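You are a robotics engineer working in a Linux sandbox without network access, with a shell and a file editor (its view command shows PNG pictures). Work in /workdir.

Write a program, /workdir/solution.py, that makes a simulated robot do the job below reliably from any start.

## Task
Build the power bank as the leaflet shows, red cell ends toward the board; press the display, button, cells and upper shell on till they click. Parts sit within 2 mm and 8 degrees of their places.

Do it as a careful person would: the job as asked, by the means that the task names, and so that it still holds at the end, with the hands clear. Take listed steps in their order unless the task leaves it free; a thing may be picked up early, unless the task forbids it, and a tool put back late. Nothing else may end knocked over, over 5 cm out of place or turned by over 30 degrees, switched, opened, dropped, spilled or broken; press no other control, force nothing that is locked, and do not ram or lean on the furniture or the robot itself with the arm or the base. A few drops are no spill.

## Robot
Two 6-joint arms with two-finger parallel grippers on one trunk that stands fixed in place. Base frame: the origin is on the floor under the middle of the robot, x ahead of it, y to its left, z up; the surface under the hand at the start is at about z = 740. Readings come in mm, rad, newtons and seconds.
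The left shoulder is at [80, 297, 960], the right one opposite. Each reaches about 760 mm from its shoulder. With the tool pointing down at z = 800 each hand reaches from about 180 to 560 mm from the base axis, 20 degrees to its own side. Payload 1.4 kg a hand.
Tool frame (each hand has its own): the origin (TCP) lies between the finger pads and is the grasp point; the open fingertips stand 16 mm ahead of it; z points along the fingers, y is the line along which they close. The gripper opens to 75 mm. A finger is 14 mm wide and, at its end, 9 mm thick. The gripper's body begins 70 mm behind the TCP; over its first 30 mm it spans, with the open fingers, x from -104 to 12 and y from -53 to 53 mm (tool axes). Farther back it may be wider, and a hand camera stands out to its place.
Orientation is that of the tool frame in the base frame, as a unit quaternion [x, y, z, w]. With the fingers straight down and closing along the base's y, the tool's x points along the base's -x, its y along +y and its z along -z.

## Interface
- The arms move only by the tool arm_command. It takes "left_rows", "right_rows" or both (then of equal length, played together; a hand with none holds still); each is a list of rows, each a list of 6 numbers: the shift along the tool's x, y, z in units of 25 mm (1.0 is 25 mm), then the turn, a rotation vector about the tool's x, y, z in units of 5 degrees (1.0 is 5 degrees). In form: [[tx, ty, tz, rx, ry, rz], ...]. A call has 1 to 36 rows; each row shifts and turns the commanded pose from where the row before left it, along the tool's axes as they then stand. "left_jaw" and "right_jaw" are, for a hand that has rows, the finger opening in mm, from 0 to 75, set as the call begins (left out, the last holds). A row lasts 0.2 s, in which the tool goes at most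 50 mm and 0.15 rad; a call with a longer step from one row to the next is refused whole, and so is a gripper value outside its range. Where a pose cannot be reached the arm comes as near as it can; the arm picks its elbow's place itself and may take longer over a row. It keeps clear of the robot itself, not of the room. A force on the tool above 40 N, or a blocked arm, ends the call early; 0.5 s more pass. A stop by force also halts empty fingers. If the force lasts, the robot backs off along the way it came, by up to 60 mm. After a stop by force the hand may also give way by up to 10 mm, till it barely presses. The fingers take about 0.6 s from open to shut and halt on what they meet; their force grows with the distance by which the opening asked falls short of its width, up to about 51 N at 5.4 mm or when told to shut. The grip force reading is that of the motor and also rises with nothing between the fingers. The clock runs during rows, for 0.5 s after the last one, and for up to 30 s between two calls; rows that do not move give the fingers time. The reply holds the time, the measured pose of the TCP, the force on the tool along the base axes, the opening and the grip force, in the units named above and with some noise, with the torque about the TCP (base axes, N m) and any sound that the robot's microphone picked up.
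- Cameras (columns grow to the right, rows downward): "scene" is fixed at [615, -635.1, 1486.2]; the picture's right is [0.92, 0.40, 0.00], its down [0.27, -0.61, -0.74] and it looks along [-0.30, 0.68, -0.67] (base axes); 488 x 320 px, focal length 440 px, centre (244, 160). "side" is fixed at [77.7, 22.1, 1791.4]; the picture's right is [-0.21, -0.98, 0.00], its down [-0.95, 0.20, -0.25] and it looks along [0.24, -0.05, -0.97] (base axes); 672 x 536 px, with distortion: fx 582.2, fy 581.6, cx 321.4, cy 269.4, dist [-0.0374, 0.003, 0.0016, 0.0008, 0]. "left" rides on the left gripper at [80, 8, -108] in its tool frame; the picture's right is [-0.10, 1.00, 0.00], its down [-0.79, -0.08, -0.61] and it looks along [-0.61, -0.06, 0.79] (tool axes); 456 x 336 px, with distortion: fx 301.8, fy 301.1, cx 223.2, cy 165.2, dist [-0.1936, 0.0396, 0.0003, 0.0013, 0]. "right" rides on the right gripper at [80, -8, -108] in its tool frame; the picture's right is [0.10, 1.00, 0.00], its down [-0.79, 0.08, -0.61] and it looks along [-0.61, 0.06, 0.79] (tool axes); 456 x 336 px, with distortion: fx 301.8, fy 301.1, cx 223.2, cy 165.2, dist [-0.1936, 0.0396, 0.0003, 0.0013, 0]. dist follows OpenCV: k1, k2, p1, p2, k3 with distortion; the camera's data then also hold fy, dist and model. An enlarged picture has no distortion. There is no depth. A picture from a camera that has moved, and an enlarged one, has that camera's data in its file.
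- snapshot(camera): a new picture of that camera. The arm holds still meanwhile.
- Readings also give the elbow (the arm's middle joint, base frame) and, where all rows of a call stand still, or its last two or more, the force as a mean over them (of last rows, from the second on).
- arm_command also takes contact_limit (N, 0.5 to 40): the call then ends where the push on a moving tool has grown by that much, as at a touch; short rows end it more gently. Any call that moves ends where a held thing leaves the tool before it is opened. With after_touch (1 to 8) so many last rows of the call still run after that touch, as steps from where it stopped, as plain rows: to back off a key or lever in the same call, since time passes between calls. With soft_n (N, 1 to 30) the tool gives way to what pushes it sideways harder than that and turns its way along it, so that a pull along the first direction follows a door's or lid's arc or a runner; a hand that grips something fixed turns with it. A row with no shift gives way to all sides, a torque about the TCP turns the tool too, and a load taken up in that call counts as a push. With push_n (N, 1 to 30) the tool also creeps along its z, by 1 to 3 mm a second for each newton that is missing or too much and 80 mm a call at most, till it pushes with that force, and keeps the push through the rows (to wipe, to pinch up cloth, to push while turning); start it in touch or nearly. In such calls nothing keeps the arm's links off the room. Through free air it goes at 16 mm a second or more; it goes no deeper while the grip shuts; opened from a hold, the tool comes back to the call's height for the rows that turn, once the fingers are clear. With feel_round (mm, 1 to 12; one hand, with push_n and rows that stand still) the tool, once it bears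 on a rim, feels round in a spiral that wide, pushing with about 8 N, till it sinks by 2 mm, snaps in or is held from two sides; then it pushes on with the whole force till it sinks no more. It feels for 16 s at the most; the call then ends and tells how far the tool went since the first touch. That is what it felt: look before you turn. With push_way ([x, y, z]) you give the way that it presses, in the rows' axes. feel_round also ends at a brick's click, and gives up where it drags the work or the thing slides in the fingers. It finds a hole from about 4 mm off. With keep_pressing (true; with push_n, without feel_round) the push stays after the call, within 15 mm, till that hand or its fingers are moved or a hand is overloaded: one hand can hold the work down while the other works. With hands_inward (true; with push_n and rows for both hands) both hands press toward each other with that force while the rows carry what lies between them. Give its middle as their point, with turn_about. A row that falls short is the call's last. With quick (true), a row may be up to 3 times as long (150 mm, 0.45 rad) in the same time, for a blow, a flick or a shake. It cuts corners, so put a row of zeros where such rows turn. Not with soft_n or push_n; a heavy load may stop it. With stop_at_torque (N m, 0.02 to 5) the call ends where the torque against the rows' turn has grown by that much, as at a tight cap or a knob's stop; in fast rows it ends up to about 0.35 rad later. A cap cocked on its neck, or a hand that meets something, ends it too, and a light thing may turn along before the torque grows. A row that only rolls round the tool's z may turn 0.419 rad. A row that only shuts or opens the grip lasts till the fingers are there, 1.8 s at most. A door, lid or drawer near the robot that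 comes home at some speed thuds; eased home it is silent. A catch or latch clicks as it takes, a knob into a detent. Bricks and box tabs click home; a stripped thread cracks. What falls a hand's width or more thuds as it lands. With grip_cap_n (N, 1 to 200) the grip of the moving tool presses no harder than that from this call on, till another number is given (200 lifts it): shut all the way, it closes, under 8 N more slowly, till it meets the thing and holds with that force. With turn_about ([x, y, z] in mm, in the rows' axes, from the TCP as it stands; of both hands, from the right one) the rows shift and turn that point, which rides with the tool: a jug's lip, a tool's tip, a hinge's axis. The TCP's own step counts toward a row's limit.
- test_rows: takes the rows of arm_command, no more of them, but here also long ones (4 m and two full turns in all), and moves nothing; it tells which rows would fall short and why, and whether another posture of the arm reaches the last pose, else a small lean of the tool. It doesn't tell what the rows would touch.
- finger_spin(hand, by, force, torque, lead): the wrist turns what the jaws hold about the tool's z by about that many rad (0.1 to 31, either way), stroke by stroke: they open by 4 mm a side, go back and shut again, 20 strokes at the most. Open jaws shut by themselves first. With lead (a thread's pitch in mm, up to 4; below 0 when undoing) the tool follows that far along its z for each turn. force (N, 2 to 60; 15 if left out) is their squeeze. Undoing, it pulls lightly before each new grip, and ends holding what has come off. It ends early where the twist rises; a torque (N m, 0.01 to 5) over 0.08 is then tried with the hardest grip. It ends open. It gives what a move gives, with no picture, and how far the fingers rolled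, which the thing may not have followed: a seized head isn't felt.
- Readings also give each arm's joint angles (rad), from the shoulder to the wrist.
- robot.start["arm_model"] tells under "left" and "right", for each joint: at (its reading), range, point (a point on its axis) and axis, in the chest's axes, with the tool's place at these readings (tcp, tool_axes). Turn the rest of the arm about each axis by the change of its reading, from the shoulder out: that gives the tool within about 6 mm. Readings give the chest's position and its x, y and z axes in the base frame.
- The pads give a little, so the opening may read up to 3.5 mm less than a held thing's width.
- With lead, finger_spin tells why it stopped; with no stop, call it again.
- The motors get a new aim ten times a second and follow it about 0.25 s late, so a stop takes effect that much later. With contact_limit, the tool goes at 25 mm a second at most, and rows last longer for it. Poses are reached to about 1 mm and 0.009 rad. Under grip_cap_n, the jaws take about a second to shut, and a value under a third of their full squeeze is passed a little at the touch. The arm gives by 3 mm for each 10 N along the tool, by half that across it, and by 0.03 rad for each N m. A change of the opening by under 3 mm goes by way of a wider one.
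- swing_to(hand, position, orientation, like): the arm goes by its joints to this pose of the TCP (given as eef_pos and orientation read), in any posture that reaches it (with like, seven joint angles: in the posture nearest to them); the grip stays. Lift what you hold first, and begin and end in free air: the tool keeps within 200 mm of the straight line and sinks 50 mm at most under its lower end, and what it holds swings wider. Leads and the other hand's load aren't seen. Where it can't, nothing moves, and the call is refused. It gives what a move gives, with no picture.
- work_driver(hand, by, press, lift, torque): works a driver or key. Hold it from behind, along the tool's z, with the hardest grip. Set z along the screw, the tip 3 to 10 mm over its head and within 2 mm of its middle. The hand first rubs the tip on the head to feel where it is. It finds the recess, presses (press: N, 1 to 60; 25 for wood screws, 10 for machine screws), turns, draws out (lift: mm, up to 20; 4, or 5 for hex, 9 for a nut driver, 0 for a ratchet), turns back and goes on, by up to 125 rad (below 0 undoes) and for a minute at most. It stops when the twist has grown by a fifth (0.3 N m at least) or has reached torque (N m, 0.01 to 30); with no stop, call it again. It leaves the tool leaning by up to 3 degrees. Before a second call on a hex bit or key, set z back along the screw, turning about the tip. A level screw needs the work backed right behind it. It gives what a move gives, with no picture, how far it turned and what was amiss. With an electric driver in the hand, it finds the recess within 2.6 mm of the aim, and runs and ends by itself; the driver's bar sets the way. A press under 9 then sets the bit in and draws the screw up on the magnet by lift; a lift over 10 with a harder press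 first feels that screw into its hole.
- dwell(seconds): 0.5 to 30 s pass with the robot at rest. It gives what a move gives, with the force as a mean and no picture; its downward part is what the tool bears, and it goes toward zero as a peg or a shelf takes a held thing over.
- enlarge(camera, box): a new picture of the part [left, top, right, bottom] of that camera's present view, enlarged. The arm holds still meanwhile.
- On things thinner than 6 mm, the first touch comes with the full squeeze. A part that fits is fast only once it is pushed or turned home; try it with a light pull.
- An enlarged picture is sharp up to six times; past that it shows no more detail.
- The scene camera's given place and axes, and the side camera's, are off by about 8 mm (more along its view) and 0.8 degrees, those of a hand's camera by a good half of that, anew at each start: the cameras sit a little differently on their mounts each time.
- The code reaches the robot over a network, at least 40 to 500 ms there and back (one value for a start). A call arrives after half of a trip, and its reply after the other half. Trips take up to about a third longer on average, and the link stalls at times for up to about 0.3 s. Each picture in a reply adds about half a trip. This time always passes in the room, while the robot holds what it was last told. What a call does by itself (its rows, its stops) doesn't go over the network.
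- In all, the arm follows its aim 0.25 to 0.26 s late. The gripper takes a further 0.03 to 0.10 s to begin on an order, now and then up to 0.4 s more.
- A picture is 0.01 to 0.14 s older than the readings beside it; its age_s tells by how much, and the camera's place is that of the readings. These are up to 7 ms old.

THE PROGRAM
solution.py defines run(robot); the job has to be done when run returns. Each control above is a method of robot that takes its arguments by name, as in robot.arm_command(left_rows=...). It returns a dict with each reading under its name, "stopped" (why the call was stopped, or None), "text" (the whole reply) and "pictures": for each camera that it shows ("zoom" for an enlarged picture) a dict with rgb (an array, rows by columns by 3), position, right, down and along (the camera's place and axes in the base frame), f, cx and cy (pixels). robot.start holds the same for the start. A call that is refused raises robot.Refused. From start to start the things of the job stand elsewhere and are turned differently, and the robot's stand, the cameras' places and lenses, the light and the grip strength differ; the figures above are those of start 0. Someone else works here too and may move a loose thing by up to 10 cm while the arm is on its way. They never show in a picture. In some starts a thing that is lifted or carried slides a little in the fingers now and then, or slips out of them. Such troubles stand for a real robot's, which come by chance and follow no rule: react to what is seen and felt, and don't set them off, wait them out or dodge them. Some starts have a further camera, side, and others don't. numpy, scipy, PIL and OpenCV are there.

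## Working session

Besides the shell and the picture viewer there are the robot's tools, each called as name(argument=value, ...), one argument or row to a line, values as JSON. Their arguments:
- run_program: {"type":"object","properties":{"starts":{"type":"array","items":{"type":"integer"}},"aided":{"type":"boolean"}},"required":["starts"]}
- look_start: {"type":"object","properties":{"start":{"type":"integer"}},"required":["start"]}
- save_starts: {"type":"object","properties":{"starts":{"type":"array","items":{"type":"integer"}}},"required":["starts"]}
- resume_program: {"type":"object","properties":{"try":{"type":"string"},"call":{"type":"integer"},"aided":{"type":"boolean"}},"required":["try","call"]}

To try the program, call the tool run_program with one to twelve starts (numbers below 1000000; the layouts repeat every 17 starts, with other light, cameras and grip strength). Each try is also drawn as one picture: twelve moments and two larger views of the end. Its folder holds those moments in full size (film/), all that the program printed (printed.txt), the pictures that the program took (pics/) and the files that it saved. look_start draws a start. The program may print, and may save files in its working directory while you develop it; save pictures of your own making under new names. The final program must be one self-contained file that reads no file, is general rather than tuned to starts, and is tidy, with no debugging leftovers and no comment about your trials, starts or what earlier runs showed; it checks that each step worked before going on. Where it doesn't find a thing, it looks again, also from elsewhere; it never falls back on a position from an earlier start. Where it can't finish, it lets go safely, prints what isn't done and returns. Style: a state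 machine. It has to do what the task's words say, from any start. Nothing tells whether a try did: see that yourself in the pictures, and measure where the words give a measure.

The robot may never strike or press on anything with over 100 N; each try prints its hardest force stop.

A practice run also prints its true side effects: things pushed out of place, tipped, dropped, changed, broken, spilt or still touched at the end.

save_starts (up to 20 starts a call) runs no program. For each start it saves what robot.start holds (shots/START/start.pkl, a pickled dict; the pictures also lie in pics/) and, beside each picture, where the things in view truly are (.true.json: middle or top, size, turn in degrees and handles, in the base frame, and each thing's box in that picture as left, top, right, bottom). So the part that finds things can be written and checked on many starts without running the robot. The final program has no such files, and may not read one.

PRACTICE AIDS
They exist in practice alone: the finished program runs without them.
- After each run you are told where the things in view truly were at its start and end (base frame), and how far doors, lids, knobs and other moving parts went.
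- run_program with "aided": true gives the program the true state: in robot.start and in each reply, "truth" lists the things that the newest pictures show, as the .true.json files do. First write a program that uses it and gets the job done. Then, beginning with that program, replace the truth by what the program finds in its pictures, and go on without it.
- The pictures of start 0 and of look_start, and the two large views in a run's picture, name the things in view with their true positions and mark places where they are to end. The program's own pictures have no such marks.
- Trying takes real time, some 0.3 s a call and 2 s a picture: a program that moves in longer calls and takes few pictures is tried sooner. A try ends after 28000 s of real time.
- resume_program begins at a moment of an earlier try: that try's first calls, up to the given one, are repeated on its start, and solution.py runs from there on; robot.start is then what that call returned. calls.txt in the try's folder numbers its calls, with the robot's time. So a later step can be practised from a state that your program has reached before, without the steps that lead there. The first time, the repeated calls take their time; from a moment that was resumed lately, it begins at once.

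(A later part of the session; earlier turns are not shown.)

```bash
cd /workdir; python3 -c "
import pickle,json,glob
for i in range(17):
    s=pickle.load(open(f'shots/{i}/start.pkl','rb'))
    print('---',i,list(s['pictures'].keys()), s['left_eef_pos'],s['right_eef_pos'],s['chest position'], 'arm_model' in s)
    for c in ('scene','side'):
        if c in s['pictures']:
            p=s['pictures'][c]; print('  ',c,p['position'],p['along'],p['f'],p['rgb'].shape)
    T={}
    t=json.load(open(f'shots/{i}/pics/000_scene.true.json'))['things']
    for x in t:
        if 'size' in x and 'banana' not in x['name']: print('   ',x['name'].ljust(22),x['centre'],x['size'],x['yaw'],x['tilt'],x['foot_top_z'])
"; python3 -c "
import numpy,scipy,cv2,PIL;print(numpy.__version__,scipy.__version__,cv2.__version__,PIL.__version__)"; python3 -c "import torch" ; python3 -c "import sklearn"; python3 -c "import matplotlib"; which gcc g++ cc clang; python3 -c "import mujoco"; python3 -c "import numba"
```

```text
--- 0 ['scene', 'right', 'left', 'side'] [300.1, 262.1, 955.0] [292.5, -411.5, 953.7] [-0.5, -0.0, 959.3] False
   scene [ 615.  -635.1 1486.2] [-0.2973  0.6828 -0.6674] 439.6 (320, 488, 3)
   side [  77.7   22.1 1791.4] [ 0.2447 -0.0521 -0.9682] 582.2 (536, 672, 3)
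    white lower shell      [291.0, -83.0, 747.0] [188.0, 49.0, 15.0] -114.0 0 [740.0, 755.0]
    black contact bar      [553.0, 36.0, 744.0] [5.0, 41.0, 16.0] 0.0 95 [740.0, 748.0]
    yellow torch module    [435.0, 43.0, 751.0] [9.0, 28.0, 17.0] 63.0 0 [743.0, 760.0]
    green charger board    [380.0, 233.0, 746.0] [27.0, 40.0, 8.0] -154.0 6 [740.0, 753.0]
    blue charge display    [491.0, -74.0, 750.0] [11.0, 22.0, 14.0] 47.0 0 [743.0, 757.0]
    red button cap         [223.0, 167.0, 748.0] [9.0, 9.0, 15.0] -58.0 0 [740.0, 755.0]
    purple cell            [290.0, 221.0, 749.0] [65.0, 18.0, 18.0] 165.0 0 [740.0, 758.0]
    purple cell            [381.0, 158.0, 751.0] [65.0, 18.0, 18.0] -175.0 4 [740.0, 763.0]
    purple cell            [511.0, 203.0, 752.0] [65.0, 18.0, 18.0] -150.0 0 [743.0, 761.0]
    purple cell            [272.0, 325.0, 749.0] [65.0, 18.0, 18.0] -97.0 0 [740.0, 758.0]
    grey upper shell       [329.0, 409.0, 748.0] [188.0, 49.0, 16.0] -6.0 0 [740.0, 756.0]
--- 1 ['scene', 'right', 'left', 'side'] [339.7, 205.4, 980.9] [259.8, -82.4, 1003.9] [-0.5, -0.4, 960.6] False
   scene [ 692.8 -448.8 1457.8] [-0.3843  0.5473 -0.7434] 431.7 (320, 488, 3)
   side [ 108.2  200.1 1689.3] [ 0.2757 -0.2203 -0.9357] 610.0 (536, 672, 3)
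    white lower shell      [349.0, -147.0, 747.0] [188.0, 49.0, 15.0] -82.0 0 [740.0, 755.0]
    black contact bar      [502.0, 121.0, 751.0] [5.0, 41.0, 16.0] -130.0 0 [743.0, 759.0]
    yellow torch module    [544.0, 15.0, 751.0] [9.0, 28.0, 17.0] -92.0 0 [743.0, 760.0]
    green charger board    [604.0, -37.0, 746.0] [27.0, 40.0, 8.0] -24.0 5 [740.0, 752.0]
    blue charge display    [598.0, 15.0, 749.0] [11.0, 22.0, 14.0] 51.0 9 [740.0, 758.0]
    red button cap         [548.0, 122.0, 751.0] [9.0, 9.0, 15.0] -168.0 0 [743.0, 758.0]
    purple cell            [369.0, 188.0, 749.0] [65.0, 18.0, 18.0] -71.0 0 [740.0, 758.0]
    purple cell            [382.0, 56.0, 749.0] [65.0, 18.0, 18.0] -103.0 0 [740.0, 758.0]
    purple cell            [422.0, 193.0, 749.0] [65.0, 18.0, 18.0] -91.0 0 [740.0, 758.0]
    purple cell            [313.0, 126.0, 749.0] [65.0, 18.0, 18.0] -104.0 0 [740.0, 758.0]
    grey upper shell       [417.0, 357.0, 748.0] [188.0, 49.0, 16.0] 21.0 0 [740.0, 756.0]
--- 2 ['scene', 'right', 'left', 'side'] [349.9, 186.1, 953.7] [353.6, -487.6, 952.1] [-0.6, -0.7, 959.5] False
   scene [ -20.4 -757.7 1377.6] [ 0.3795  0.7218 -0.5787] 439.6 (320, 488, 3)
   side [ 123.4 -174.4 1802.4] [ 0.2248  0.1704 -0.9594] 673.1 (536, 672, 3)
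    white lower shell      [315.0, 25.0, 747.0] [188.0, 49.0, 15.0] -90.0 0 [740.0, 755.0]
    black contact bar      [371.0, -212.0, 748.0] [5.0, 41.0, 16.0] -145.0 0 [740.0, 756.0]
    yellow torch module    [345.0, -143.0, 748.0] [9.0, 28.0, 17.0] 169.0 0 [740.0, 757.0]
    green charger board    [487.0, -149.0, 747.0] [27.0, 40.0, 8.0] 101.0 0 [743.0, 751.0]
    blue charge display    [509.0, 67.0, 750.0] [11.0, 22.0, 14.0] -28.0 0 [743.0, 757.0]
    red button cap         [574.0, -143.0, 748.0] [9.0, 9.0, 15.0] 50.0 0 [740.0, 755.0]
    purple cell            [388.0, 109.0, 752.0] [65.0, 18.0, 18.0] 2.0 5 [740.0, 764.0]
    purple cell            [486.0, -68.0, 752.0] [65.0, 18.0, 18.0] -109.0 0 [743.0, 761.0]
    purple cell            [361.0, -18.0, 749.0] [65.0, 18.0, 18.0] -110.0 143 [737.0, 762.0]
    purple cell            [264.0, -138.0, 749.0] [65.0, 18.0, 18.0] -56.0 0 [740.0, 758.0]
    grey upper shell       [284.0, 285.0, 748.0] [188.0, 49.0, 16.0] -68.0 0 [740.0, 756.0]
    wiring chart           [774.0, -610.0, 873.0] [420.0, 193.0, 265.0] -90.0 0 [740.0, 1005.0]
--- 3 ['scene', 'right', 'left', 'side'] [300.5, 152.6, 1004.6] [315.7, -111.9, 955.5] [0.8, 0.6, 960.1] False
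   scene [ 641.8 -508.6 1411.2] [-0.3504  0.6101 -0.7107] 374.6 (320, 488, 3)
   side [ 170.   -35.5 1732.3] [ 0.1998  0.0397 -0.979 ] 534.7 (536, 672, 3)
    white lower shell      [306.0, 31.0, 747.0] [188.0, 49.0, 15.0] 90.0 0 [740.0, 755.0]
    black contact bar      [277.0, -243.0, 748.0] [5.0, 41.0, 16.0] -81.0 0 [740.0, 756.0]
    yellow torch module    [456.0, -238.0, 748.0] [9.0, 28.0, 17.0] -101.0 0 [740.0, 757.0]
    green charger board    [243.0, 76.0, 744.0] [27.0, 40.0, 8.0] -87.0 0 [740.0, 748.0]
    blue charge display    [273.0, -109.0, 747.0] [11.0, 22.0, 14.0] -74.0 0 [740.0, 754.0]
    red button cap         [391.0, -38.0, 751.0] [9.0, 9.0, 15.0] -22.0 0 [743.0, 758.0]
    purple cell            [247.0, 182.0, 749.0] [65.0, 18.0, 18.0] 37.0 0 [740.0, 758.0]
    purple cell            [447.0, 66.0, 752.0] [65.0, 18.0, 18.0] -70.0 0 [743.0, 761.0]
    purple cell            [465.0, -42.0, 752.0] [65.0, 18.0, 18.0] 19.0 0 [743.0, 761.0]
    purple cell            [536.0, 234.0, 752.0] [65.0, 18.0, 18.0] 93.0 0 [743.0, 761.0]
    grey upper shell       [331.0, 304.0, 748.0] [188.0, 49.0, 16.0] 93.0 0 [740.0, 756.0]
    leaflet                [706.0, 80.0, 873.0] [420.0, 193.0, 265.0] -86.0 0 [740.0, 1005.0]
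--- 4 ['scene', 'right', 'left', 'side'] [351.3, 169.6, 956.3] [311.3, -120.4, 955.7] [-0.2, 0.1, 959.2] False
   scene [ 367.3 -649.  1830.1] [ 0.094   0.5739 -0.8135] 439.6 (320, 488, 3)
   side [ 134.9  392.7 1987.1] [ 0.2298 -0.3016 -0.9253] 713.8 (536, 672, 3)
    white lower shell      [429.0, 41.0, 747.0] [188.0, 49.0, 15.0] -131.0 0 [740.0, 755.0]
    black contact bar      [477.0, -11.0, 751.0] [5.0, 41.0, 16.0] 106.0 0 [743.0, 759.0]
    yellow torch module    [300.0, -179.0, 748.0] [9.0, 28.0, 17.0] 48.0 0 [740.0, 757.0]
    green charger board    [458.0, -85.0, 747.0] [27.0, 40.0, 8.0] -76.0 0 [743.0, 751.0]
    blue charge display    [649.0, -68.0, 747.0] [11.0, 22.0, 14.0] 169.0 0 [740.0, 754.0]
    red button cap         [360.0, -63.0, 748.0] [9.0, 9.0, 15.0] 35.0 0 [740.0, 755.0]
    purple cell            [503.0, 203.0, 749.0] [65.0, 18.0, 18.0] 100.0 0 [740.0, 758.0]
    purple cell            [700.0, 50.0, 752.0] [65.0, 18.0, 18.0] 51.0 0 [743.0, 761.0]
    purple cell            [588.0, -96.0, 752.0] [65.0, 18.0, 18.0] -108.0 0 [743.0, 761.0]
    purple cell            [273.0, -24.0, 749.0] [65.0, 18.0, 18.0] 87.0 0 [740.0, 758.0]
    grey upper shell       [657.0, 209.0, 748.0] [188.0, 49.0, 16.0] 147.0 0 [740.0, 756.0]
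    leaflet                [721.0, -208.0, 873.0] [420.0, 193.0, 265.0] -129.0 0 [740.0, 1005.0]
--- 5 ['scene', 'right', 'left', 'side'] [314.9, 111.4, 956.8] [352.9, -176.0, 955.2] [-0.4, -0.8, 959.9] False
   scene [-219.5 -319.1 1333.3] [ 0.7324  0.3796 -0.5652] 439.6 (320, 488, 3)
   side [ 431.8  222.3 1742.4] [ 0.1128 -0.2103 -0.9711] 713.8 (536, 672, 3)
    white lower shell      [339.0, 1.0, 747.0] [188.0, 49.0, 15.0] 75.0 0 [740.0, 755.0]
    black contact bar      [260.0, -150.0, 748.0] [5.0, 41.0, 16.0] -30.0 0 [740.0, 756.0]
    yellow torch module    [539.0, -29.0, 751.0] [9.0, 28.0, 17.0] -134.0 0 [743.0, 760.0]
    green charger board    [388.0, -184.0, 751.0] [27.0, 40.0, 8.0] -36.0 16 [743.0, 759.0]
    blue charge display    [650.0, 51.0, 750.0] [11.0, 22.0, 14.0] 99.0 0 [743.0, 757.0]
    red button cap         [280.0, -266.0, 748.0] [9.0, 9.0, 15.0] -46.0 0 [740.0, 755.0]
    purple cell            [478.0, -177.0, 752.0] [65.0, 18.0, 18.0] -71.0 0 [743.0, 761.0]
    purple cell            [412.0, 132.0, 749.0] [65.0, 18.0, 18.0] 76.0 0 [740.0, 758.0]
    purple cell            [492.0, -110.0, 752.0] [65.0, 18.0, 18.0] -47.0 0 [743.0, 761.0]
    purple cell            [491.0, -306.0, 749.0] [65.0, 18.0, 18.0] 137.0 0 [740.0, 758.0]
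    grey upper shell       [565.0, 208.0, 748.0] [188.0, 49.0, 16.0] 45.0 0 [740.0, 756.0]
    leaflet                [754.0, -164.0, 873.0] [420.0, 193.0, 265.0] -145.0 0 [740.0, 1005.0]
--- 6 ['scene', 'right', 'left', 'side'] [295.8, 259.9, 979.7] [297.2, -401.8, 985.7] [1.5, -1.1, 959.7] False
   scene [ 862.8 -646.6 1384.2] [-0.4805  0.666  -0.5706] 417.3 (320, 488, 3)
   side [  52.1 -236.9 2073.6] [ 0.3574  0.268  -0.8947] 713.8 (536, 672, 3)
    white lower shell      [436.0, 67.0, 747.0] [188.0, 49.0, 15.0] 90.0 0 [740.0, 755.0]
    black contact bar      [701.0, 23.0, 750.0] [5.0, 41.0, 16.0] -71.0 6 [740.0, 760.0]
    yellow torch module    [703.0, 143.0, 748.0] [9.0, 28.0, 17.0] -48.0 0 [740.0, 757.0]
    green charger board    [524.0, -189.0, 744.0] [27.0, 40.0, 8.0] 149.0 0 [740.0, 748.0]
    blue charge display    [498.0, -98.0, 747.0] [11.0, 22.0, 14.0] 129.0 0 [740.0, 754.0]
    red button cap         [604.0, 210.0, 751.0] [9.0, 9.0, 15.0] 13.0 0 [743.0, 758.0]
    purple cell            [478.0, 252.0, 749.0] [65.0, 18.0, 18.0] -17.0 0 [740.0, 758.0]
    purple cell            [638.0, -42.0, 752.0] [65.0, 18.0, 18.0] -57.0 0 [743.0, 761.0]
    purple cell            [670.0, 230.0, 752.0] [65.0, 18.0, 18.0] -51.0 0 [743.0, 761.0]
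    purple cell            [522.0, 68.0, 751.0] [65.0, 18.0, 18.0] 47.0 4 [740.0, 762.0]
    grey upper shell       [513.0, 384.0, 748.0] [188.0, 49.0, 16.0] 34.0 0 [740.0, 756.0]
--- 7 ['scene', 'right', 'left', 'side'] [308.3, 124.8, 955.5] [340.8, -200.2, 955.2] [-1.3, 0.9, 960.4] False
   scene [-238.6 -100.2 1471.1] [ 0.7432  0.14   -0.6543] 439.6 (320, 488, 3)
   side [ 774.1   -5.7 1717. ] [-0.2583 -0.0016 -0.9661] 612.7 (536, 672, 3)
    white lower shell      [465.0, 50.0, 747.0] [188.0, 49.0, 15.0] 136.0 0 [740.0, 755.0]
    black contact bar      [347.0, -94.0, 748.0] [5.0, 41.0, 16.0] -102.0 0 [740.0, 756.0]
    yellow torch module    [321.0, -12.0, 748.0] [9.0, 28.0, 17.0] 81.0 0 [740.0, 757.0]
    green charger board    [383.0, 15.0, 744.0] [27.0, 40.0, 8.0] -40.0 0 [740.0, 748.0]
    blue charge display    [383.0, -263.0, 750.0] [11.0, 22.0, 14.0] 126.0 0 [743.0, 757.0]
    red button cap         [349.0, -393.0, 748.0] [9.0, 9.0, 15.0] -60.0 0 [740.0, 755.0]
    purple cell            [566.0, 40.0, 751.0] [65.0, 18.0, 18.0] 119.0 4 [740.0, 762.0]
    purple cell            [285.0, -176.0, 749.0] [65.0, 18.0, 18.0] -12.0 0 [740.0, 758.0]
    purple cell            [500.0, -141.0, 752.0] [65.0, 18.0, 18.0] -65.0 0 [743.0, 761.0]
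    purple cell            [698.0, 142.0, 749.0] [65.0, 18.0, 18.0] -49.0 0 [740.0, 758.0]
    grey upper shell       [555.0, 165.0, 748.0] [188.0, 49.0, 16.0] 43.0 0 [740.0, 756.0]
    leaflet                [759.0, -259.0, 873.0] [420.0, 193.0, 265.0] -148.0 0 [740.0, 1005.0]
--- 8 ['scene', 'right', 'left', 'side'] [311.9, 242.4, 1016.1] [292.0, -411.1, 950.4] [-0.0, -1.0, 961.2] False
   scene [ 769.6 -557.  1459.2] [-0.4095  0.6594 -0.6305] 439.6 (320, 488, 3)
   side [ 119.  -284.3 1740.7] [ 0.2315  0.384  -0.8938] 713.8 (536, 672, 3)
    white lower shell      [281.0, 8.0, 747.0] [188.0, 49.0, 15.0] 138.0 0 [740.0, 755.0]
    black contact bar      [430.0, 59.0, 751.0] [5.0, 41.0, 16.0] -163.0 0 [743.0, 759.0]
    yellow torch module    [487.0, 1.0, 751.0] [9.0, 28.0, 17.0] -129.0 0 [743.0, 760.0]
    green charger board    [275.0, -132.0, 744.0] [27.0, 40.0, 8.0] 92.0 0 [740.0, 748.0]
    blue charge display    [549.0, -37.0, 749.0] [11.0, 22.0, 14.0] 136.0 9 [740.0, 758.0]
    red button cap         [548.0, 22.0, 744.0] [9.0, 9.0, 15.0] 92.0 90 [739.0, 750.0]
    purple cell            [328.0, 174.0, 749.0] [65.0, 18.0, 18.0] 116.0 0 [740.0, 758.0]
    purple cell            [224.0, 181.0, 749.0] [65.0, 18.0, 18.0] 68.0 0 [740.0, 758.0]
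    purple cell            [528.0, 177.0, 752.0] [65.0, 18.0, 18.0] 120.0 0 [743.0, 761.0]
    purple cell            [457.0, 354.0, 749.0] [65.0, 18.0, 18.0] 80.0 0 [740.0, 758.0]
    grey upper shell       [322.0, 347.0, 748.0] [188.0, 49.0, 16.0] 146.0 0 [740.0, 756.0]
--- 9 ['scene', 'right', 'left', 'side'] [288.1, 261.6, 955.0] [299.5, -392.1, 954.6] [0.2, -0.6, 960.2] False
   scene [ 750.1 -577.1 1396.1] [-0.3711  0.6654 -0.6477] 341.1 (320, 488, 3)
   side [-139.4   38.5 2055.7] [ 0.3599 -0.0059 -0.933 ] 713.8 (536, 672, 3)
    white lower shell      [300.0, 45.0, 747.0] [188.0, 49.0, 15.0] 121.0 0 [740.0, 755.0]
    black contact bar      [502.0, -288.0, 748.0] [5.0, 41.0, 16.0] -160.0 0 [740.0, 756.0]
    yellow torch module    [498.0, 103.0, 751.0] [9.0, 28.0, 17.0] -92.0 0 [743.0, 760.0]
    green charger board    [446.0, -47.0, 747.0] [27.0, 40.0, 8.0] -14.0 0 [743.0, 751.0]
    blue charge display    [511.0, 207.0, 750.0] [11.0, 22.0, 14.0] -73.0 0 [743.0, 757.0]
    red button cap         [424.0, -312.0, 748.0] [9.0, 9.0, 15.0] -39.0 0 [740.0, 755.0]
    purple cell            [449.0, -118.0, 752.0] [65.0, 18.0, 18.0] 21.0 0 [743.0, 761.0]
    purple cell            [483.0, 49.0, 752.0] [65.0, 18.0, 18.0] 68.0 0 [743.0, 761.0]
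    purple cell            [239.0, 251.0, 749.0] [65.0, 18.0, 18.0] -140.0 0 [740.0, 758.0]
    purple cell            [473.0, 144.0, 752.0] [65.0, 18.0, 18.0] 32.0 88 [743.0, 762.0]
    grey upper shell       [337.0, 312.0, 748.0] [188.0, 49.0, 16.0] -89.0 0 [740.0, 756.0]
--- 10 ['scene', 'right', 'left', 'side'] [275.0, 289.2, 1011.4] [270.5, -30.6, 955.3] [0.6, 0.1, 960.0] False
   scene [ 800.5  237.  1591.1] [-0.524  -0.178  -0.8329] 346.8 (320, 488, 3)
   side [ -20.7 -926.3 1319. ] [ 0.315   0.8595 -0.4024] 713.8 (536, 672, 3)
    white lower shell      [339.0, -6.0, 747.0] [188.0, 49.0, 15.0] -1.0 0 [740.0, 755.0]
    black contact bar      [547.0, 93.0, 751.0] [5.0, 41.0, 16.0] -178.0 0 [743.0, 759.0]
    yellow torch module    [405.0, 158.0, 748.0] [9.0, 28.0, 17.0] -10.0 0 [740.0, 757.0]
    green charger board    [322.0, 67.0, 744.0] [27.0, 40.0, 8.0] 76.0 0 [740.0, 748.0]
    blue charge display    [349.0, -78.0, 747.0] [11.0, 22.0, 14.0] -58.0 0 [740.0, 754.0]
    red button cap         [513.0, 39.0, 751.0] [9.0, 9.0, 15.0] -163.0 0 [743.0, 758.0]
    purple cell            [290.0, 291.0, 749.0] [65.0, 18.0, 18.0] -73.0 0 [740.0, 758.0]
    purple cell            [463.0, 314.0, 749.0] [65.0, 18.0, 18.0] -28.0 0 [740.0, 758.0]
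    purple cell            [333.0, 171.0, 749.0] [65.0, 18.0, 18.0] -75.0 0 [740.0, 758.0]
    purple cell            [448.0, -181.0, 752.0] [65.0, 18.0, 18.0] -6.0 0 [743.0, 761.0]
    grey upper shell       [353.0, 340.0, 748.0] [188.0, 49.0, 16.0] 89.0 0 [740.0, 756.0]
--- 11 ['scene', 'right', 'left', 'side'] [295.3, 156.1, 1006.3] [329.6, -521.5, 954.8] [1.2, -1.1, 960.7] False
   scene [-167.5 -268.5 1572.5] [ 0.6511  0.2367 -0.7211] 439.6 (320, 488, 3)
   side [ 352.9  132.1 1776.7] [ 0.0773 -0.1878 -0.9792] 552.6 (536, 672, 3)
    white lower shell      [434.0, 11.0, 747.0] [188.0, 49.0, 15.0] -134.0 0 [740.0, 755.0]
    black contact bar      [678.0, -113.0, 748.0] [5.0, 41.0, 16.0] -10.0 0 [740.0, 756.0]
    yellow torch module    [323.0, -88.0, 748.0] [9.0, 28.0, 17.0] 55.0 0 [740.0, 757.0]
    green charger board    [553.0, -222.0, 746.0] [27.0, 40.0, 8.0] 104.0 6 [740.0, 753.0]
    blue charge display    [478.0, -77.0, 750.0] [11.0, 22.0, 14.0] -40.0 0 [743.0, 757.0]
    red button cap         [598.0, -81.0, 751.0] [9.0, 9.0, 15.0] 119.0 0 [743.0, 758.0]
    purple cell            [615.0, -146.0, 752.0] [65.0, 18.0, 18.0] -145.0 0 [743.0, 761.0]
    purple cell            [385.0, -291.0, 752.0] [65.0, 18.0, 18.0] -174.0 0 [743.0, 761.0]
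    purple cell            [556.0, 125.0, 749.0] [65.0, 18.0, 18.0] -134.0 0 [740.0, 758.0]
    purple cell            [465.0, -207.0, 752.0] [65.0, 18.0, 18.0] 53.0 0 [743.0, 761.0]
    grey upper shell       [508.0, 187.0, 748.0] [188.0, 49.0, 16.0] -133.0 0 [740.0, 756.0]
    wiring chart           [292.0, -802.0, 873.0] [420.0, 193.0, 265.0] -135.0 0 [740.0, 1005.0]
--- 12 ['scene', 'right', 'left', 'side'] [333.2, 517.8, 956.4] [338.9, -197.3, 954.9] [0.4, -0.1, 960.2] False
   scene [-237.5 -163.8 1497.9] [ 0.6778  0.2766 -0.6812] 439.6 (320, 488, 3)
   side [ -72.8  155.6 2073.9] [ 0.3852 -0.1189 -0.9152] 713.8 (536, 672, 3)
    white lower shell      [295.0, -72.0, 747.0] [188.0, 49.0, 15.0] -94.0 0 [740.0, 755.0]
    black contact bar      [446.0, 87.0, 748.0] [5.0, 41.0, 16.0] 125.0 0 [740.0, 756.0]
    yellow torch module    [493.0, 111.0, 748.0] [9.0, 28.0, 17.0] 20.0 0 [740.0, 757.0]
    green charger board    [317.0, -237.0, 744.0] [27.0, 40.0, 8.0] -103.0 0 [740.0, 748.0]
    blue charge display    [394.0, -321.0, 747.0] [11.0, 22.0, 14.0] -167.0 0 [740.0, 754.0]
    red button cap         [593.0, 26.0, 751.0] [9.0, 9.0, 15.0] 90.0 0 [743.0, 758.0]
    purple cell            [499.0, -112.0, 752.0] [65.0, 18.0, 18.0] 122.0 0 [743.0, 761.0]
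    purple cell            [600.0, -72.0, 752.0] [65.0, 18.0, 18.0] -11.0 0 [743.0, 761.0]
    purple cell            [492.0, 211.0, 749.0] [65.0, 18.0, 18.0] 13.0 0 [740.0, 758.0]
    purple cell            [565.0, -147.0, 749.0] [65.0, 18.0, 18.0] 49.0 0 [740.0, 758.0]
    grey upper shell       [614.0, 190.0, 748.0] [188.0, 49.0, 16.0] -143.0 0 [740.0, 756.0]
    leaflet                [756.0, -162.0, 873.0] [420.0, 193.0, 265.0] -130.0 0 [740.0, 1005.0]
--- 13 ['scene', 'right', 'left', 'side'] [266.4, 53.2, 991.9] [279.8, -185.3, 1015.4] [0.3, 0.2, 959.2] False
   scene [  20.7  -12.5 1476.8] [ 0.4454 -0.0835 -0.8914] 197.8 (320, 488, 3)
   side [ 619.1 -292.  1695.9] [-0.2551  0.2563 -0.9323] 553.6 (536, 672, 3)
    white lower shell      [328.0, -134.0, 747.0] [188.0, 49.0, 15.0] -136.0 0 [740.0, 755.0]
    black contact bar      [263.0, -94.0, 748.0] [5.0, 41.0, 16.0] 160.0 0 [740.0, 756.0]
    yellow torch module    [478.0, -199.0, 751.0] [9.0, 28.0, 17.0] 49.0 0 [743.0, 760.0]
    green charger board    [225.0, -345.0, 744.0] [27.0, 40.0, 8.0] -104.0 0 [740.0, 748.0]
    blue charge display    [450.0, -160.0, 750.0] [11.0, 22.0, 14.0] -73.0 0 [743.0, 757.0]
    red button cap         [589.0, -104.0, 751.0] [9.0, 9.0, 15.0] 24.0 0 [743.0, 758.0]
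    purple cell            [508.0, -27.0, 751.0] [65.0, 18.0, 18.0] 172.0 5 [740.0, 763.0]
    purple cell            [202.0, -213.0, 749.0] [65.0, 18.0, 18.0] -127.0 0 [740.0, 758.0]
    purple cell            [383.0, 34.0, 749.0] [65.0, 18.0, 18.0] 139.0 0 [740.0, 758.0]
    purple cell            [288.0, -220.0, 749.0] [65.0, 18.0, 18.0] 44.0 165 [738.0, 761.0]
    grey upper shell       [581.0, 121.0, 748.0] [188.0, 49.0, 16.0] 14.0 0 [740.0, 756.0]
    leaflet                [593.0, -398.0, 873.0] [420.0, 193.0, 265.0] -150.0 0 [740.0, 1005.0]
--- 14 ['scene', 'right', 'left', 'side'] [291.9, 166.9, 996.6] [268.5, -59.1, 987.0] [-0.1, -0.3, 960.6] False
   scene [  23.5 -627.1 1341.9] [ 0.3379  0.7558 -0.5609] 394.2 (320, 488, 3)
   side [ 534.7  238.2 1701.3] [-0.1961 -0.2563 -0.9465] 581.4 (536, 672, 3)
    white lower shell      [277.0, 0.0, 747.0] [188.0, 49.0, 15.0] -75.0 0 [740.0, 755.0]
    black contact bar      [465.0, -266.0, 748.0] [5.0, 41.0, 16.0] 173.0 0 [740.0, 756.0]
    yellow torch module    [327.0, -134.0, 748.0] [9.0, 28.0, 17.0] -68.0 0 [740.0, 757.0]
    green charger board    [457.0, -31.0, 747.0] [27.0, 40.0, 8.0] -139.0 0 [743.0, 751.0]
    blue charge display    [324.0, -251.0, 747.0] [11.0, 22.0, 14.0] 149.0 0 [740.0, 754.0]
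    red button cap         [470.0, 275.0, 748.0] [9.0, 9.0, 15.0] -52.0 0 [740.0, 755.0]
    purple cell            [510.0, 177.0, 752.0] [65.0, 18.0, 18.0] 91.0 0 [743.0, 761.0]
    purple cell            [462.0, -115.0, 752.0] [65.0, 18.0, 18.0] 168.0 0 [743.0, 761.0]
    purple cell            [534.0, 236.0, 752.0] [65.0, 18.0, 18.0] -2.0 0 [743.0, 761.0]
    purple cell            [414.0, 328.0, 749.0] [65.0, 18.0, 18.0] 106.0 0 [740.0, 758.0]
    grey upper shell       [306.0, 238.0, 748.0] [188.0, 49.0, 16.0] 67.0 0 [740.0, 756.0]
    leaflet                [691.0, 32.0, 873.0] [420.0, 193.0, 265.0] -90.0 0 [740.0, 1005.0]
--- 15 ['scene', 'right', 'left', 'side'] [262.0, 300.1, 953.5] [310.7, -363.8, 954.4] [-0.7, 0.2, 960.7] False
   scene [ 820.8 -925.5 1598.1] [-0.2654  0.7928 -0.5486] 439.6 (320, 488, 3)
   side [ 296.9 -222.4 1778. ] [ 0.1549  0.4266 -0.8911] 707.0 (536, 672, 3)
    white lower shell      [491.0, 150.0, 747.0] [188.0, 49.0, 15.0] 85.0 0 [740.0, 755.0]
    black contact bar      [704.0, -41.0, 750.0] [5.0, 41.0, 16.0] -45.0 6 [740.0, 759.0]
    yellow torch module    [489.0, 2.0, 748.0] [9.0, 28.0, 17.0] -134.0 0 [740.0, 757.0]
    green charger board    [606.0, 48.0, 747.0] [27.0, 40.0, 8.0] -80.0 0 [743.0, 751.0]
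    blue charge display    [595.0, 142.0, 750.0] [11.0, 22.0, 14.0] 130.0 0 [743.0, 757.0]
    red button cap         [639.0, 110.0, 751.0] [9.0, 9.0, 15.0] -109.0 0 [743.0, 758.0]
    purple cell            [547.0, 432.0, 749.0] [65.0, 18.0, 18.0] -97.0 0 [740.0, 758.0]
    purple cell            [503.0, -78.0, 749.0] [65.0, 18.0, 18.0] -13.0 0 [740.0, 758.0]
    purple cell            [393.0, 276.0, 749.0] [65.0, 18.0, 18.0] 41.0 0 [740.0, 758.0]
    purple cell            [409.0, 191.0, 749.0] [65.0, 18.0, 18.0] 74.0 0 [740.0, 758.0]
    grey upper shell       [412.0, 424.0, 748.0] [188.0, 49.0, 16.0] 118.0 0 [740.0, 756.0]
--- 16 ['scene', 'right', 'left', 'side'] [327.6, 323.0, 985.9] [303.1, -379.9, 955.4] [0.7, -0.3, 960.3] False
   scene [ 615.  -822.5 1731.3] [-0.2299  0.6616 -0.7137] 439.6 (320, 488, 3)
   side [ 120.5  -88.  1767.9] [ 0.2332  0.0883 -0.9684] 588.3 (536, 672, 3)
    white lower shell      [275.0, -23.0, 747.0] [188.0, 49.0, 15.0] -101.0 0 [740.0, 755.0]
    black contact bar      [421.0, -160.0, 742.0] [5.0, 41.0, 16.0] 79.0 90 [740.0, 745.0]
    yellow torch module    [203.0, 141.0, 748.0] [9.0, 28.0, 17.0] 102.0 0 [740.0, 757.0]
    green charger board    [533.0, 82.0, 744.0] [27.0, 40.0, 8.0] -164.0 0 [740.0, 748.0]
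    blue charge display    [494.0, 185.0, 749.0] [11.0, 22.0, 14.0] -108.0 12 [740.0, 759.0]
    red button cap         [249.0, 158.0, 748.0] [9.0, 9.0, 15.0] -49.0 0 [740.0, 755.0]
    purple cell            [462.0, 87.0, 752.0] [65.0, 18.0, 18.0] 79.0 0 [743.0, 761.0]
    purple cell            [305.0, -156.0, 749.0] [65.0, 18.0, 18.0] -165.0 0 [740.0, 758.0]
    purple cell            [273.0, 145.0, 749.0] [65.0, 18.0, 18.0] 107.0 39 [736.0, 762.0]
    purple cell            [484.0, -199.0, 749.0] [65.0, 18.0, 18.0] 2.0 0 [740.0, 758.0]
    grey upper shell       [301.0, 327.0, 748.0] [188.0, 49.0, 16.0] 44.0 0 [740.0, 756.0]
2.3.5 1.16.1 4.12.0 12.3.0Traceback (most recent call last):
  File "<string>", line 1, in <module>
    import torch
ModuleNotFoundError: No module named 'torch'
Traceback (most recent call last):
  File "<string>", line 1, in <module>
    import sklearn
ModuleNotFoundError: No module named 'sklearn'
Traceback (most recent call last):
  File "<string>", line 1, in <module>
    import matplotlib
ModuleNotFoundError: No module named 'matplotlib'
which: no gcc in (/usr/local/sbin:/usr/local/bin:/usr/sbin:/usr/bin:/sbin:/bin)
which: no g++ in (/usr/local/sbin:/usr/local/bin:/usr/sbin:/usr/bin:/sbin:/bin)
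which: no cc in (/usr/local/sbin:/usr/local/bin:/usr/sbin:/usr/bin:/sbin:/bin)
which: no clang in (/usr/local/sbin:/usr/local/bin:/usr/sbin:/usr/bin:/sbin:/bin)
Traceback (most recent call last):
  File "<string>", line 1, in <module>
    import numba
ModuleNotFoundError: No module named 'numba'
```

```bash
cd /workdir; python3 -c "import mujoco; print(mujoco.__version__)"; python3 - <<'E'
import importlib.metadata as m
print(sorted((d.metadata['Name'],d.version) for d in m.distributions()))
E
cat > solution.py <<'E'
import pickle
from PIL import Image
def run(robot):
    print([k for k in robot.start.keys()])
    print(robot.start.get('arm_model'))
    print([a for a in dir(robot) if not a.startswith('_')])
    boxes=[[120,0,400,170],[135,0,205,80],[190,0,260,75],[250,0,320,70],[310,0,380,65],[150,75,230,150],[210,65,290,140],[270,55,340,130],[320,45,390,125],[300,245,412,335],[160,240,240,304],[240,160,350,248]]
    for b in boxes:
        r=robot.enlarge(camera='side',box=b)
        p=r['pictures']['zoom']
        print(b,{k:(v.shape if k=='rgb' else v) for k,v in p.items()})
    print(r['text'])
E
```

```text
3.10.0
[('PyOpenGL', '3.1.10'), ('absl-py', '2.2.2'), ('etils', '1.12.0'), ('fsspec', '2024.12.0'), ('glfw', '2.10.0'), ('importlib_resources', '6.4.4'), ('mujoco', '3.10.0'), ('numpy', '2.3.5'), ('opencv-python-headless', '4.12.0.88'), ('pillow', '12.3.0'), ('scipy', '1.16.1'), ('typing_extensions', '4.15.0'), ('zipp', '3.21.0')]
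```

run_program(
  starts=[0],
)

```text
start 0: the program ran to its end; ended at 3 s after 12 calls; force stops 0; side effects: none; picture: runs/002_start0/film.png
truly, at the start (base frame, mm): white lower shell middle [291.0, -83.0, 747.0], turned -114.0 degrees; black contact bar middle [553.0, 36.0, 744.0], turned 0.0 degrees; yellow torch module middle [435.0, 43.0, 751.0], turned 63.0 degrees; green charger board middle [380.0, 233.0, 746.0], turned -154.0 degrees; blue charge display middle [491.0, -74.0, 750.0], turned 47.0 degrees; red button cap middle [223.0, 167.0, 748.0], turned -58.0 degrees; purple cell middle [290.0, 221.0, 749.0], turned 165.0 degrees; purple cell middle [381.0, 158.0, 751.0], turned -175.0 degrees; purple cell middle [511.0, 203.0, 752.0], turned -150.0 degrees; purple cell middle [272.0, 325.0, 749.0], turned -97.0 degrees; grey upper shell middle [329.0, 409.0, 748.0], turned -6.0 degrees; red test lead middle [320.0, -360.0, 743.0]; red banana plug middle [430.0, -392.0, 745.0], turned -90.0 degrees; black banana plug middle [430.0, -458.0, 745.0], turned -90.0 degrees; red banana plug middle [430.0, -328.0, 745.0], turned -90.0 degrees
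truly, at the end (base frame, mm): white lower shell middle [291.0, -83.0, 747.0], turned -114.0 degrees; black contact bar middle [553.0, 36.0, 744.0], turned 0.0 degrees; yellow torch module middle [435.0, 43.0, 751.0], turned 63.0 degrees; green charger board middle [380.0, 233.0, 746.0], turned -154.0 degrees; blue charge display middle [491.0, -74.0, 750.0], turned 47.0 degrees; red button cap middle [223.0, 167.0, 748.0], turned -58.0 degrees; purple cell middle [290.0, 221.0, 749.0], turned 165.0 degrees; purple cell middle [381.0, 158.0, 751.0], turned -175.0 degrees; purple cell middle [511.0, 203.0, 752.0], turned -150.0 degrees; purple cell middle [272.0, 325.0, 749.0], turned -97.0 degrees; grey upper shell middle [329.0, 409.0, 748.0], turned -6.0 degrees; red test lead middle [320.0, -360.0, 743.0]; red banana plug middle [430.0, -392.0, 745.0], turned -90.0 degrees; black banana plug middle [430.0, -458.0, 745.0], turned -90.0 degrees; red banana plug middle [430.0, -328.0, 745.0], turned -90.0 degrees
   22.1, 1791.4]), 'right': array([-0.2081, -0.9781,  0.    ]), 'down': array([-0.947 ,  0.2015, -0.2501]), 'along': array([ 0.2447, -0.0521, -0.9682]), 'f': 4358.2, 'cx': 611.7, 'cy': 2040.9, 'age_s': 0.047, 'rgb': (538, 672, 3)}
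[310, 0, 380, 65] {'position': array([  77.7,   22.1, 1791.4]), 'right': array([-0.2081, -0.9781,  0.    ]), 'down': array([-0.947 ,  0.2015, -0.2501]), 'along': array([ 0.2447, -0.0521, -0.9682]), 'f': 4695.2, 'cx': 144.4, 'cy': 2198.1, 'age_s': 0.041, 'rgb': (538, 672, 3)}
[150, 75, 230, 150] {'position': array([  77.7,   22.1, 1791.4]), 'right': array([-0.2081, -0.9781,  0.    ]), 'down': array([-0.947 ,  0.2015, -0.2501]), 'along': array([ 0.2447, -0.0521, -0.9682]), 'f': 4089.2, 'cx': 1265.7, 'cy': 1380.4, 'age_s': 0.046, 'rgb': (538, 672, 3)}
[210, 65, 290, 140] {'position': array([  77.7,   22.1, 1791.4]), 'right': array([-0.2081, -0.9781,  0.    ]), 'down': array([-0.947 ,  0.2015, -0.2501]), 'along': array([ 0.2447, -0.0521, -0.9682]), 'f': 4103.0, 'cx': 842.6, 'cy': 1453.5, 'age_s': 0.05, 'rgb': (538, 672, 3)}
[270, 55, 340, 130] {'position': array([  77.7,   22.1, 1791.4]), 'right': array([-0.2081, -0.9781,  0.    ]), 'down': array([-0.947 ,  0.2015, -0.2501]), 'along': array([ 0.2447, -0.0521, -0.9682]), 'f': 4107.7, 'cx': 452.9, 'cy': 1525.4, 'age_s': 0.021, 'rgb': (538, 672, 3)}
[320, 45, 390, 125] {'position': array([  77.7,   22.1, 1791.4]), 'right': array([-0.2081, -0.9781,  0.    ]), 'down': array([-0.947 ,  0.2015, -0.2501]), 'along': array([ 0.2447, -0.0521, -0.9682]), 'f': 3851.4, 'cx': 112.5, 'cy': 1497.3, 'age_s': 0.048, 'rgb': (538, 672, 3)}
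[300, 245, 412, 335] {'position': array([  77.7,   22.1, 1791.4]), 'right': array([-0.2081, -0.9781,  0.    ]), 'down': array([-0.947 ,  0.2015, -0.2501]), 'along': array([ 0.2447, -0.0521, -0.9682]), 'f': 3470.0, 'cx': 129.6, 'cy': 145.8, 'age_s': 0.019, 'rgb': (538, 672, 3)}
[160, 240, 240, 304] {'position': array([  77.7,   22.1, 1791.4]), 'right': array([-0.2081, -0.9781,  0.    ]), 'down': array([-0.947 ,  0.2015, -0.2501]), 'along': array([ 0.2447, -0.0521, -0.9682]), 'f': 4855.4, 'cx': 1351.1, 'cy': 247.6, 'age_s': 0.024, 'rgb': (538, 672, 3)}
[240, 160, 350, 248] {'position': array([  77.7,   22.1, 1791.4]), 'right': array([-0.2081, -0.9781,  0.    ]), 'down': array([-0.947 ,  0.2015, -0.2501]), 'along': array([ 0.2447, -0.0521, -0.9682]), 'f': 3537.4, 'cx': 497.2, 'cy': 667.5, 'age_s': 0.018, 'rgb': (538, 672, 3)}
6.08 times; it has an f, cx and cy of its own
```

```bash
cd /workdir; ls -R runs | head -80; head -c 3500 runs/002_start0/printed.txt; cat runs/002_start0/calls.txt
```

```text
runs:
002_start0

runs/002_start0:
calls.txt
film
film.png
pics
printed.txt
solution.py

runs/002_start0/film:
00_0s.png
01_0s.png
02_0s.png
03_0s.png
04_0s.png
05_0s.png
06_3s.png
07_3s.png
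08_3s.png
09_3s.png
10_3s.png
11_3s.png

runs/002_start0/pics:
000_left.json
000_left.png
000_right.json
000_right.png
000_scene.json
000_scene.png
000_side.json
000_side.png
001_zoom.json
001_zoom.png
002_zoom.json
002_zoom.png
003_zoom.json
003_zoom.png
004_zoom.json
004_zoom.png
005_zoom.json
005_zoom.png
006_zoom.json
006_zoom.png
007_zoom.json
007_zoom.png
008_zoom.json
008_zoom.png
009_zoom.json
009_zoom.png
010_zoom.json
010_zoom.png
011_zoom.json
011_zoom.png
012_zoom.json
012_zoom.png
['stopped', 'text', 'time_s', 'left_eef_pos', 'left_orientation', 'left_force', 'left_torque', 'left_width', 'left_grasp_force', 'left_joint angles', 'left_elbow', 'right_eef_pos', 'right_orientation', 'right_force', 'right_torque', 'right_width', 'right_grasp_force', 'right_joint angles', 'right_elbow', 'chest position', 'chest axes', 'pictures', 'arm_model']
{'left': {'at': [0.13282, 0.037, 0.0, 1.88496, 1.19468, 1.57184, 0.13125], 'range': [[-2.58309, 3.01942], [-1.53589, 2.05949], [0.0, 0.0], [0.03491, 3.05433], [-1.53589, 1.53589], [0.03491, 3.10669], [-2.05949, 2.05949]], 'point': [[60.0, 300.0, -40.9], [79.8, 297.3, 0.0], [79.8, 297.3, 0.0], [89.5, 296.0, 263.8], [338.0, 262.8, 235.9], [379.0, 257.4, 162.9], [340.7, 262.6, 126.6]], 'axis': [[0.0, 0.0, -1.0], [0.1324, 0.9912, 0.0], [0.0, 0.0, 0.0], [0.1324, 0.9912, 0.0], [0.1324, 0.9912, 0.0], [0.9909, -0.1323, 0.0249], [-0.0248, 0.0022, 0.9997]], 'slides': [False, False, False, False, False, False, False], 'tcp': [300.0, 262.3, -5.4], 'tool_axes': [[-0.9997, 0.0014, -0.0248], [0.0015, 1.0, -0.0022], [0.0248, -0.0022, -0.9997]]}, 'right': {'at': [-0.37333, 0.11345, 0.0, 1.81479, 1.22208, 1.5865, -0.36931], 'range': [[-2.58309, 3.01942], [-1.53589, 2.05949], [0.0, 0.0], [0.03491, 3.05433], [-1.53589, 1.53589], [0.03491, 3.10669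], [-2.05949, 2.05949]], 'point': [[60.0, -300.0, -40.9], [78.6, -307.3, 0.0], [78.6, -307.3, 0.0], [106.4, -318.2, 262.3], [339.7, -409.5, 232.8], [375.9, -423.7, 158.5], [338.6, -409.7, 123.5]], 'axis': [[0.0, 0.0, 1.0], [0.3647, 0.9311, 0.0], [0.0, 0.0, 0.0], [0.3647, 0.9311, 0.0], [0.3647, 0.9311, 0.0], [-0.9311, 0.3647, 0.0087], [-0.0138, -0.0114, -0.9998]], 'slides': [False, False, False, False, False, False, False], 'tcp': [292.8, -411.1, -6.8], 'tool_axes': [[-0.9999, 0.004, 0.0138], [0.0038, 0.9999, -0.0115], [-0.0138, -0.0114, -0.9998]]}}
['Refused', 'start']
[120, 0, 400, 170] {'position': array([  77.7,   22.1, 1791.4]), 'right': array([-0.2081, -0.9781,  0.    ]), 'down': array([-0.947 ,  0.2015, -0.2501]), 'along': array([ 0.2447, -0.0521, -0.9682]), 'f': 1378.5, 'cx': 484.1, 'cy': 683.3, 'age_s': 0.048, 'rgb': (538, 672, 3)}
[135, 0, 205, 80] {'position': array([  77.7,   22.1, 1791.4]), 'right': array([-0.2081, -0.9781,  0.    ]), 'down': array([-0.947 ,  0.2015, -0.2501]), 'along': array([ 0.2447, -0.0521, -0.9682]), 'f': 3783.5, 'cx': 1331.6, 'cy': 1779.1, 'age_s': 0.019, 'rgb': (538, 672, 3)}
[190, 0, 260, 75] {'position': array([  77.7,   22.1, 1791.4]), 'right': array([-0.2081, -0.9781,  0.    ]), 'down': array([-0.947 ,  0.2015, -0.2501]), 'along': array([ 0.2447, -0.0521, -0.9682]), 'f': 4048.3, 'cx': 1013.6, 'cy': 1899.4, 'age_s': 0.043, 'rgb': (538, 672, 3)}
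[250, 0, 320, 70] {'position': array([  77.7,   22.1, 1791.4]), 'right': array([-0.2081, -0.9781,  0.    ]), 'down': array([-0.947 ,  0.2015, -0.2501]), 'along': array([ 0.2447, -0.0521, -0.9682]), 'f': 4358.2, 'cx': 611.7, 'cy': 2040.9, 'age_s': 0.047, 'rgb': (538, 672, 3)}
[310, 0, 380, 65] {'position': array([  77.7,   22.1, 1791.4]), 'right': array([-0.2081, -0.9781,  0.    ]), 'down': array([-0.947 ,  0.2015, -0.2501]), 'along': array([ 0.2447, -0.0521, -0.9682]), 'f': 4695.2, 'cx': 144.4, 'cy': 2198.1, 'age_s': 0.041, 'rgb': (538, 672, 3)}
[150, 75, 230, 150] {'position': array([  77.7,   22.1, 1791.4]), 'right': array([-0.2081, -0.9781,  0.    ]), 'down': array([-0.947 ,  0.2015, -0.2501]), 'along': array([ 0.2447, -0.0521, -0.9682]), 'f': 4089.2, 'cx': 1265.7, 'cy': 1380.41 0.2 s enlarge
2 0.4 s enlarge
3 0.7 s enlarge
4 1.0 s enlarge
5 1.2 s enlarge
6 1.5 s enlarge
7 1.8 s enlarge
8 2.1 s enlarge
9 2.3 s enlarge
10 2.6 s enlarge
11 2.9 s enlarge
12 3.1 s enlarge
```

View /workdir/runs/002_start0/pics/001_zoom.png

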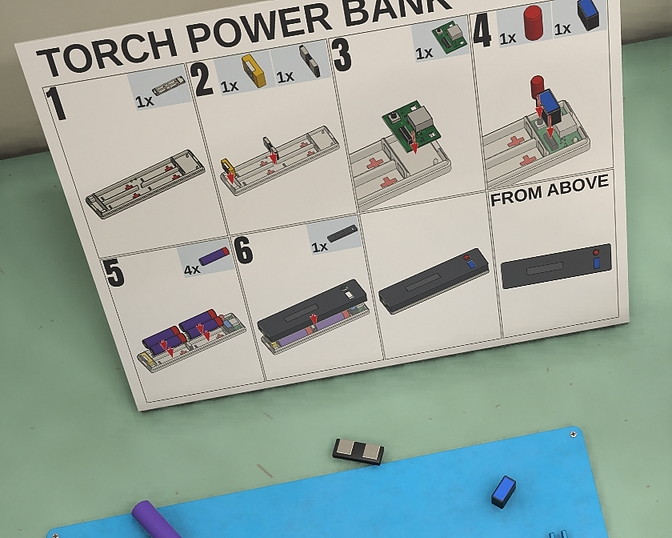

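View /workdir/runs/002_start0/pics/010_zoom.png

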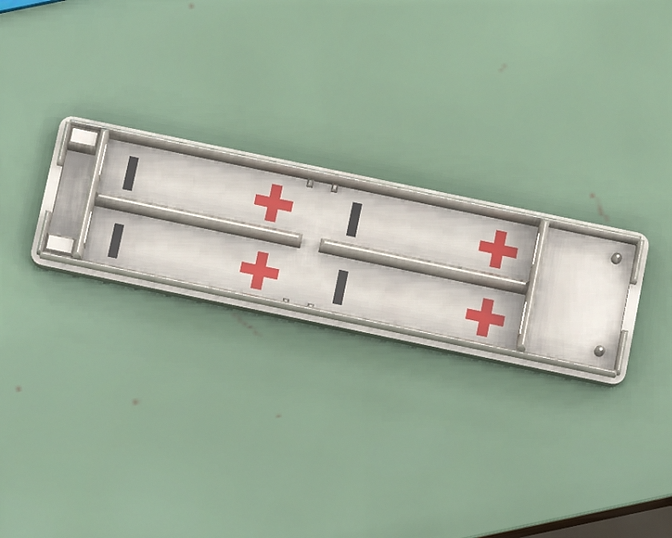

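View /workdir/runs/002_start0/pics/012_zoom.png

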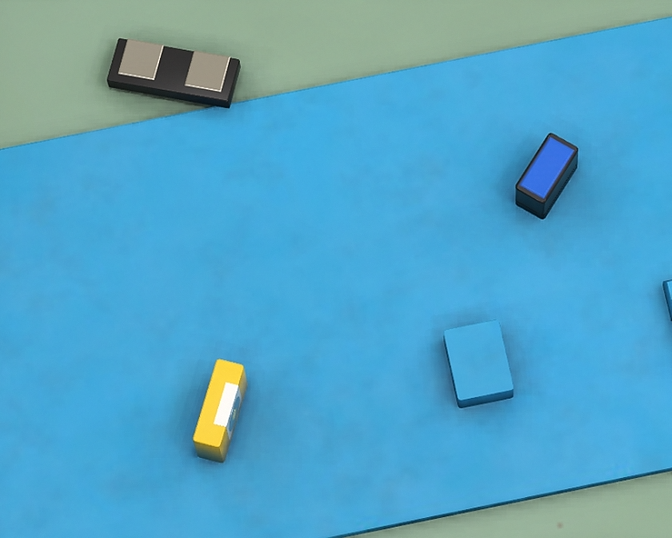

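```bash
cd /workdir; mkdir -p tmp; cat > mont.py <<'E'
import sys
from PIL import Image
def mont(files,out,cols=2,scale=1.0):
    ims=[Image.open(f).convert('RGB') if isinstance(f,str) else Image.fromarray(f) for f in files]
    if scale!=1: ims=[i.resize((int(i.width*scale),int(i.height*scale)),Image.LANCZOS) for i in ims]
    w=max(i.width for i in ims);h=max(i.height for i in ims)
    rows=(len(ims)+cols-1)//cols
    M=Image.new('RGB',(w*cols,h*rows))
    for k,i in enumerate(ims): M.paste(i,((k%cols)*w,(k//cols)*h))
    M.save(out)
if __name__=='__main__':
    mont(sys.argv[4:],sys.argv[1],int(sys.argv[2]),float(sys.argv[3]))
E
python3 mont.py tmp/a.png 2 1 runs/002_start0/pics/00{3,4,5,6}_zoom.png; python3 mont.py tmp/b.png 2 1 runs/002_start0/pics/00{7,8,9}_zoom.png runs/002_start0/pics/011_zoom.png
```

```text
(no output)
```

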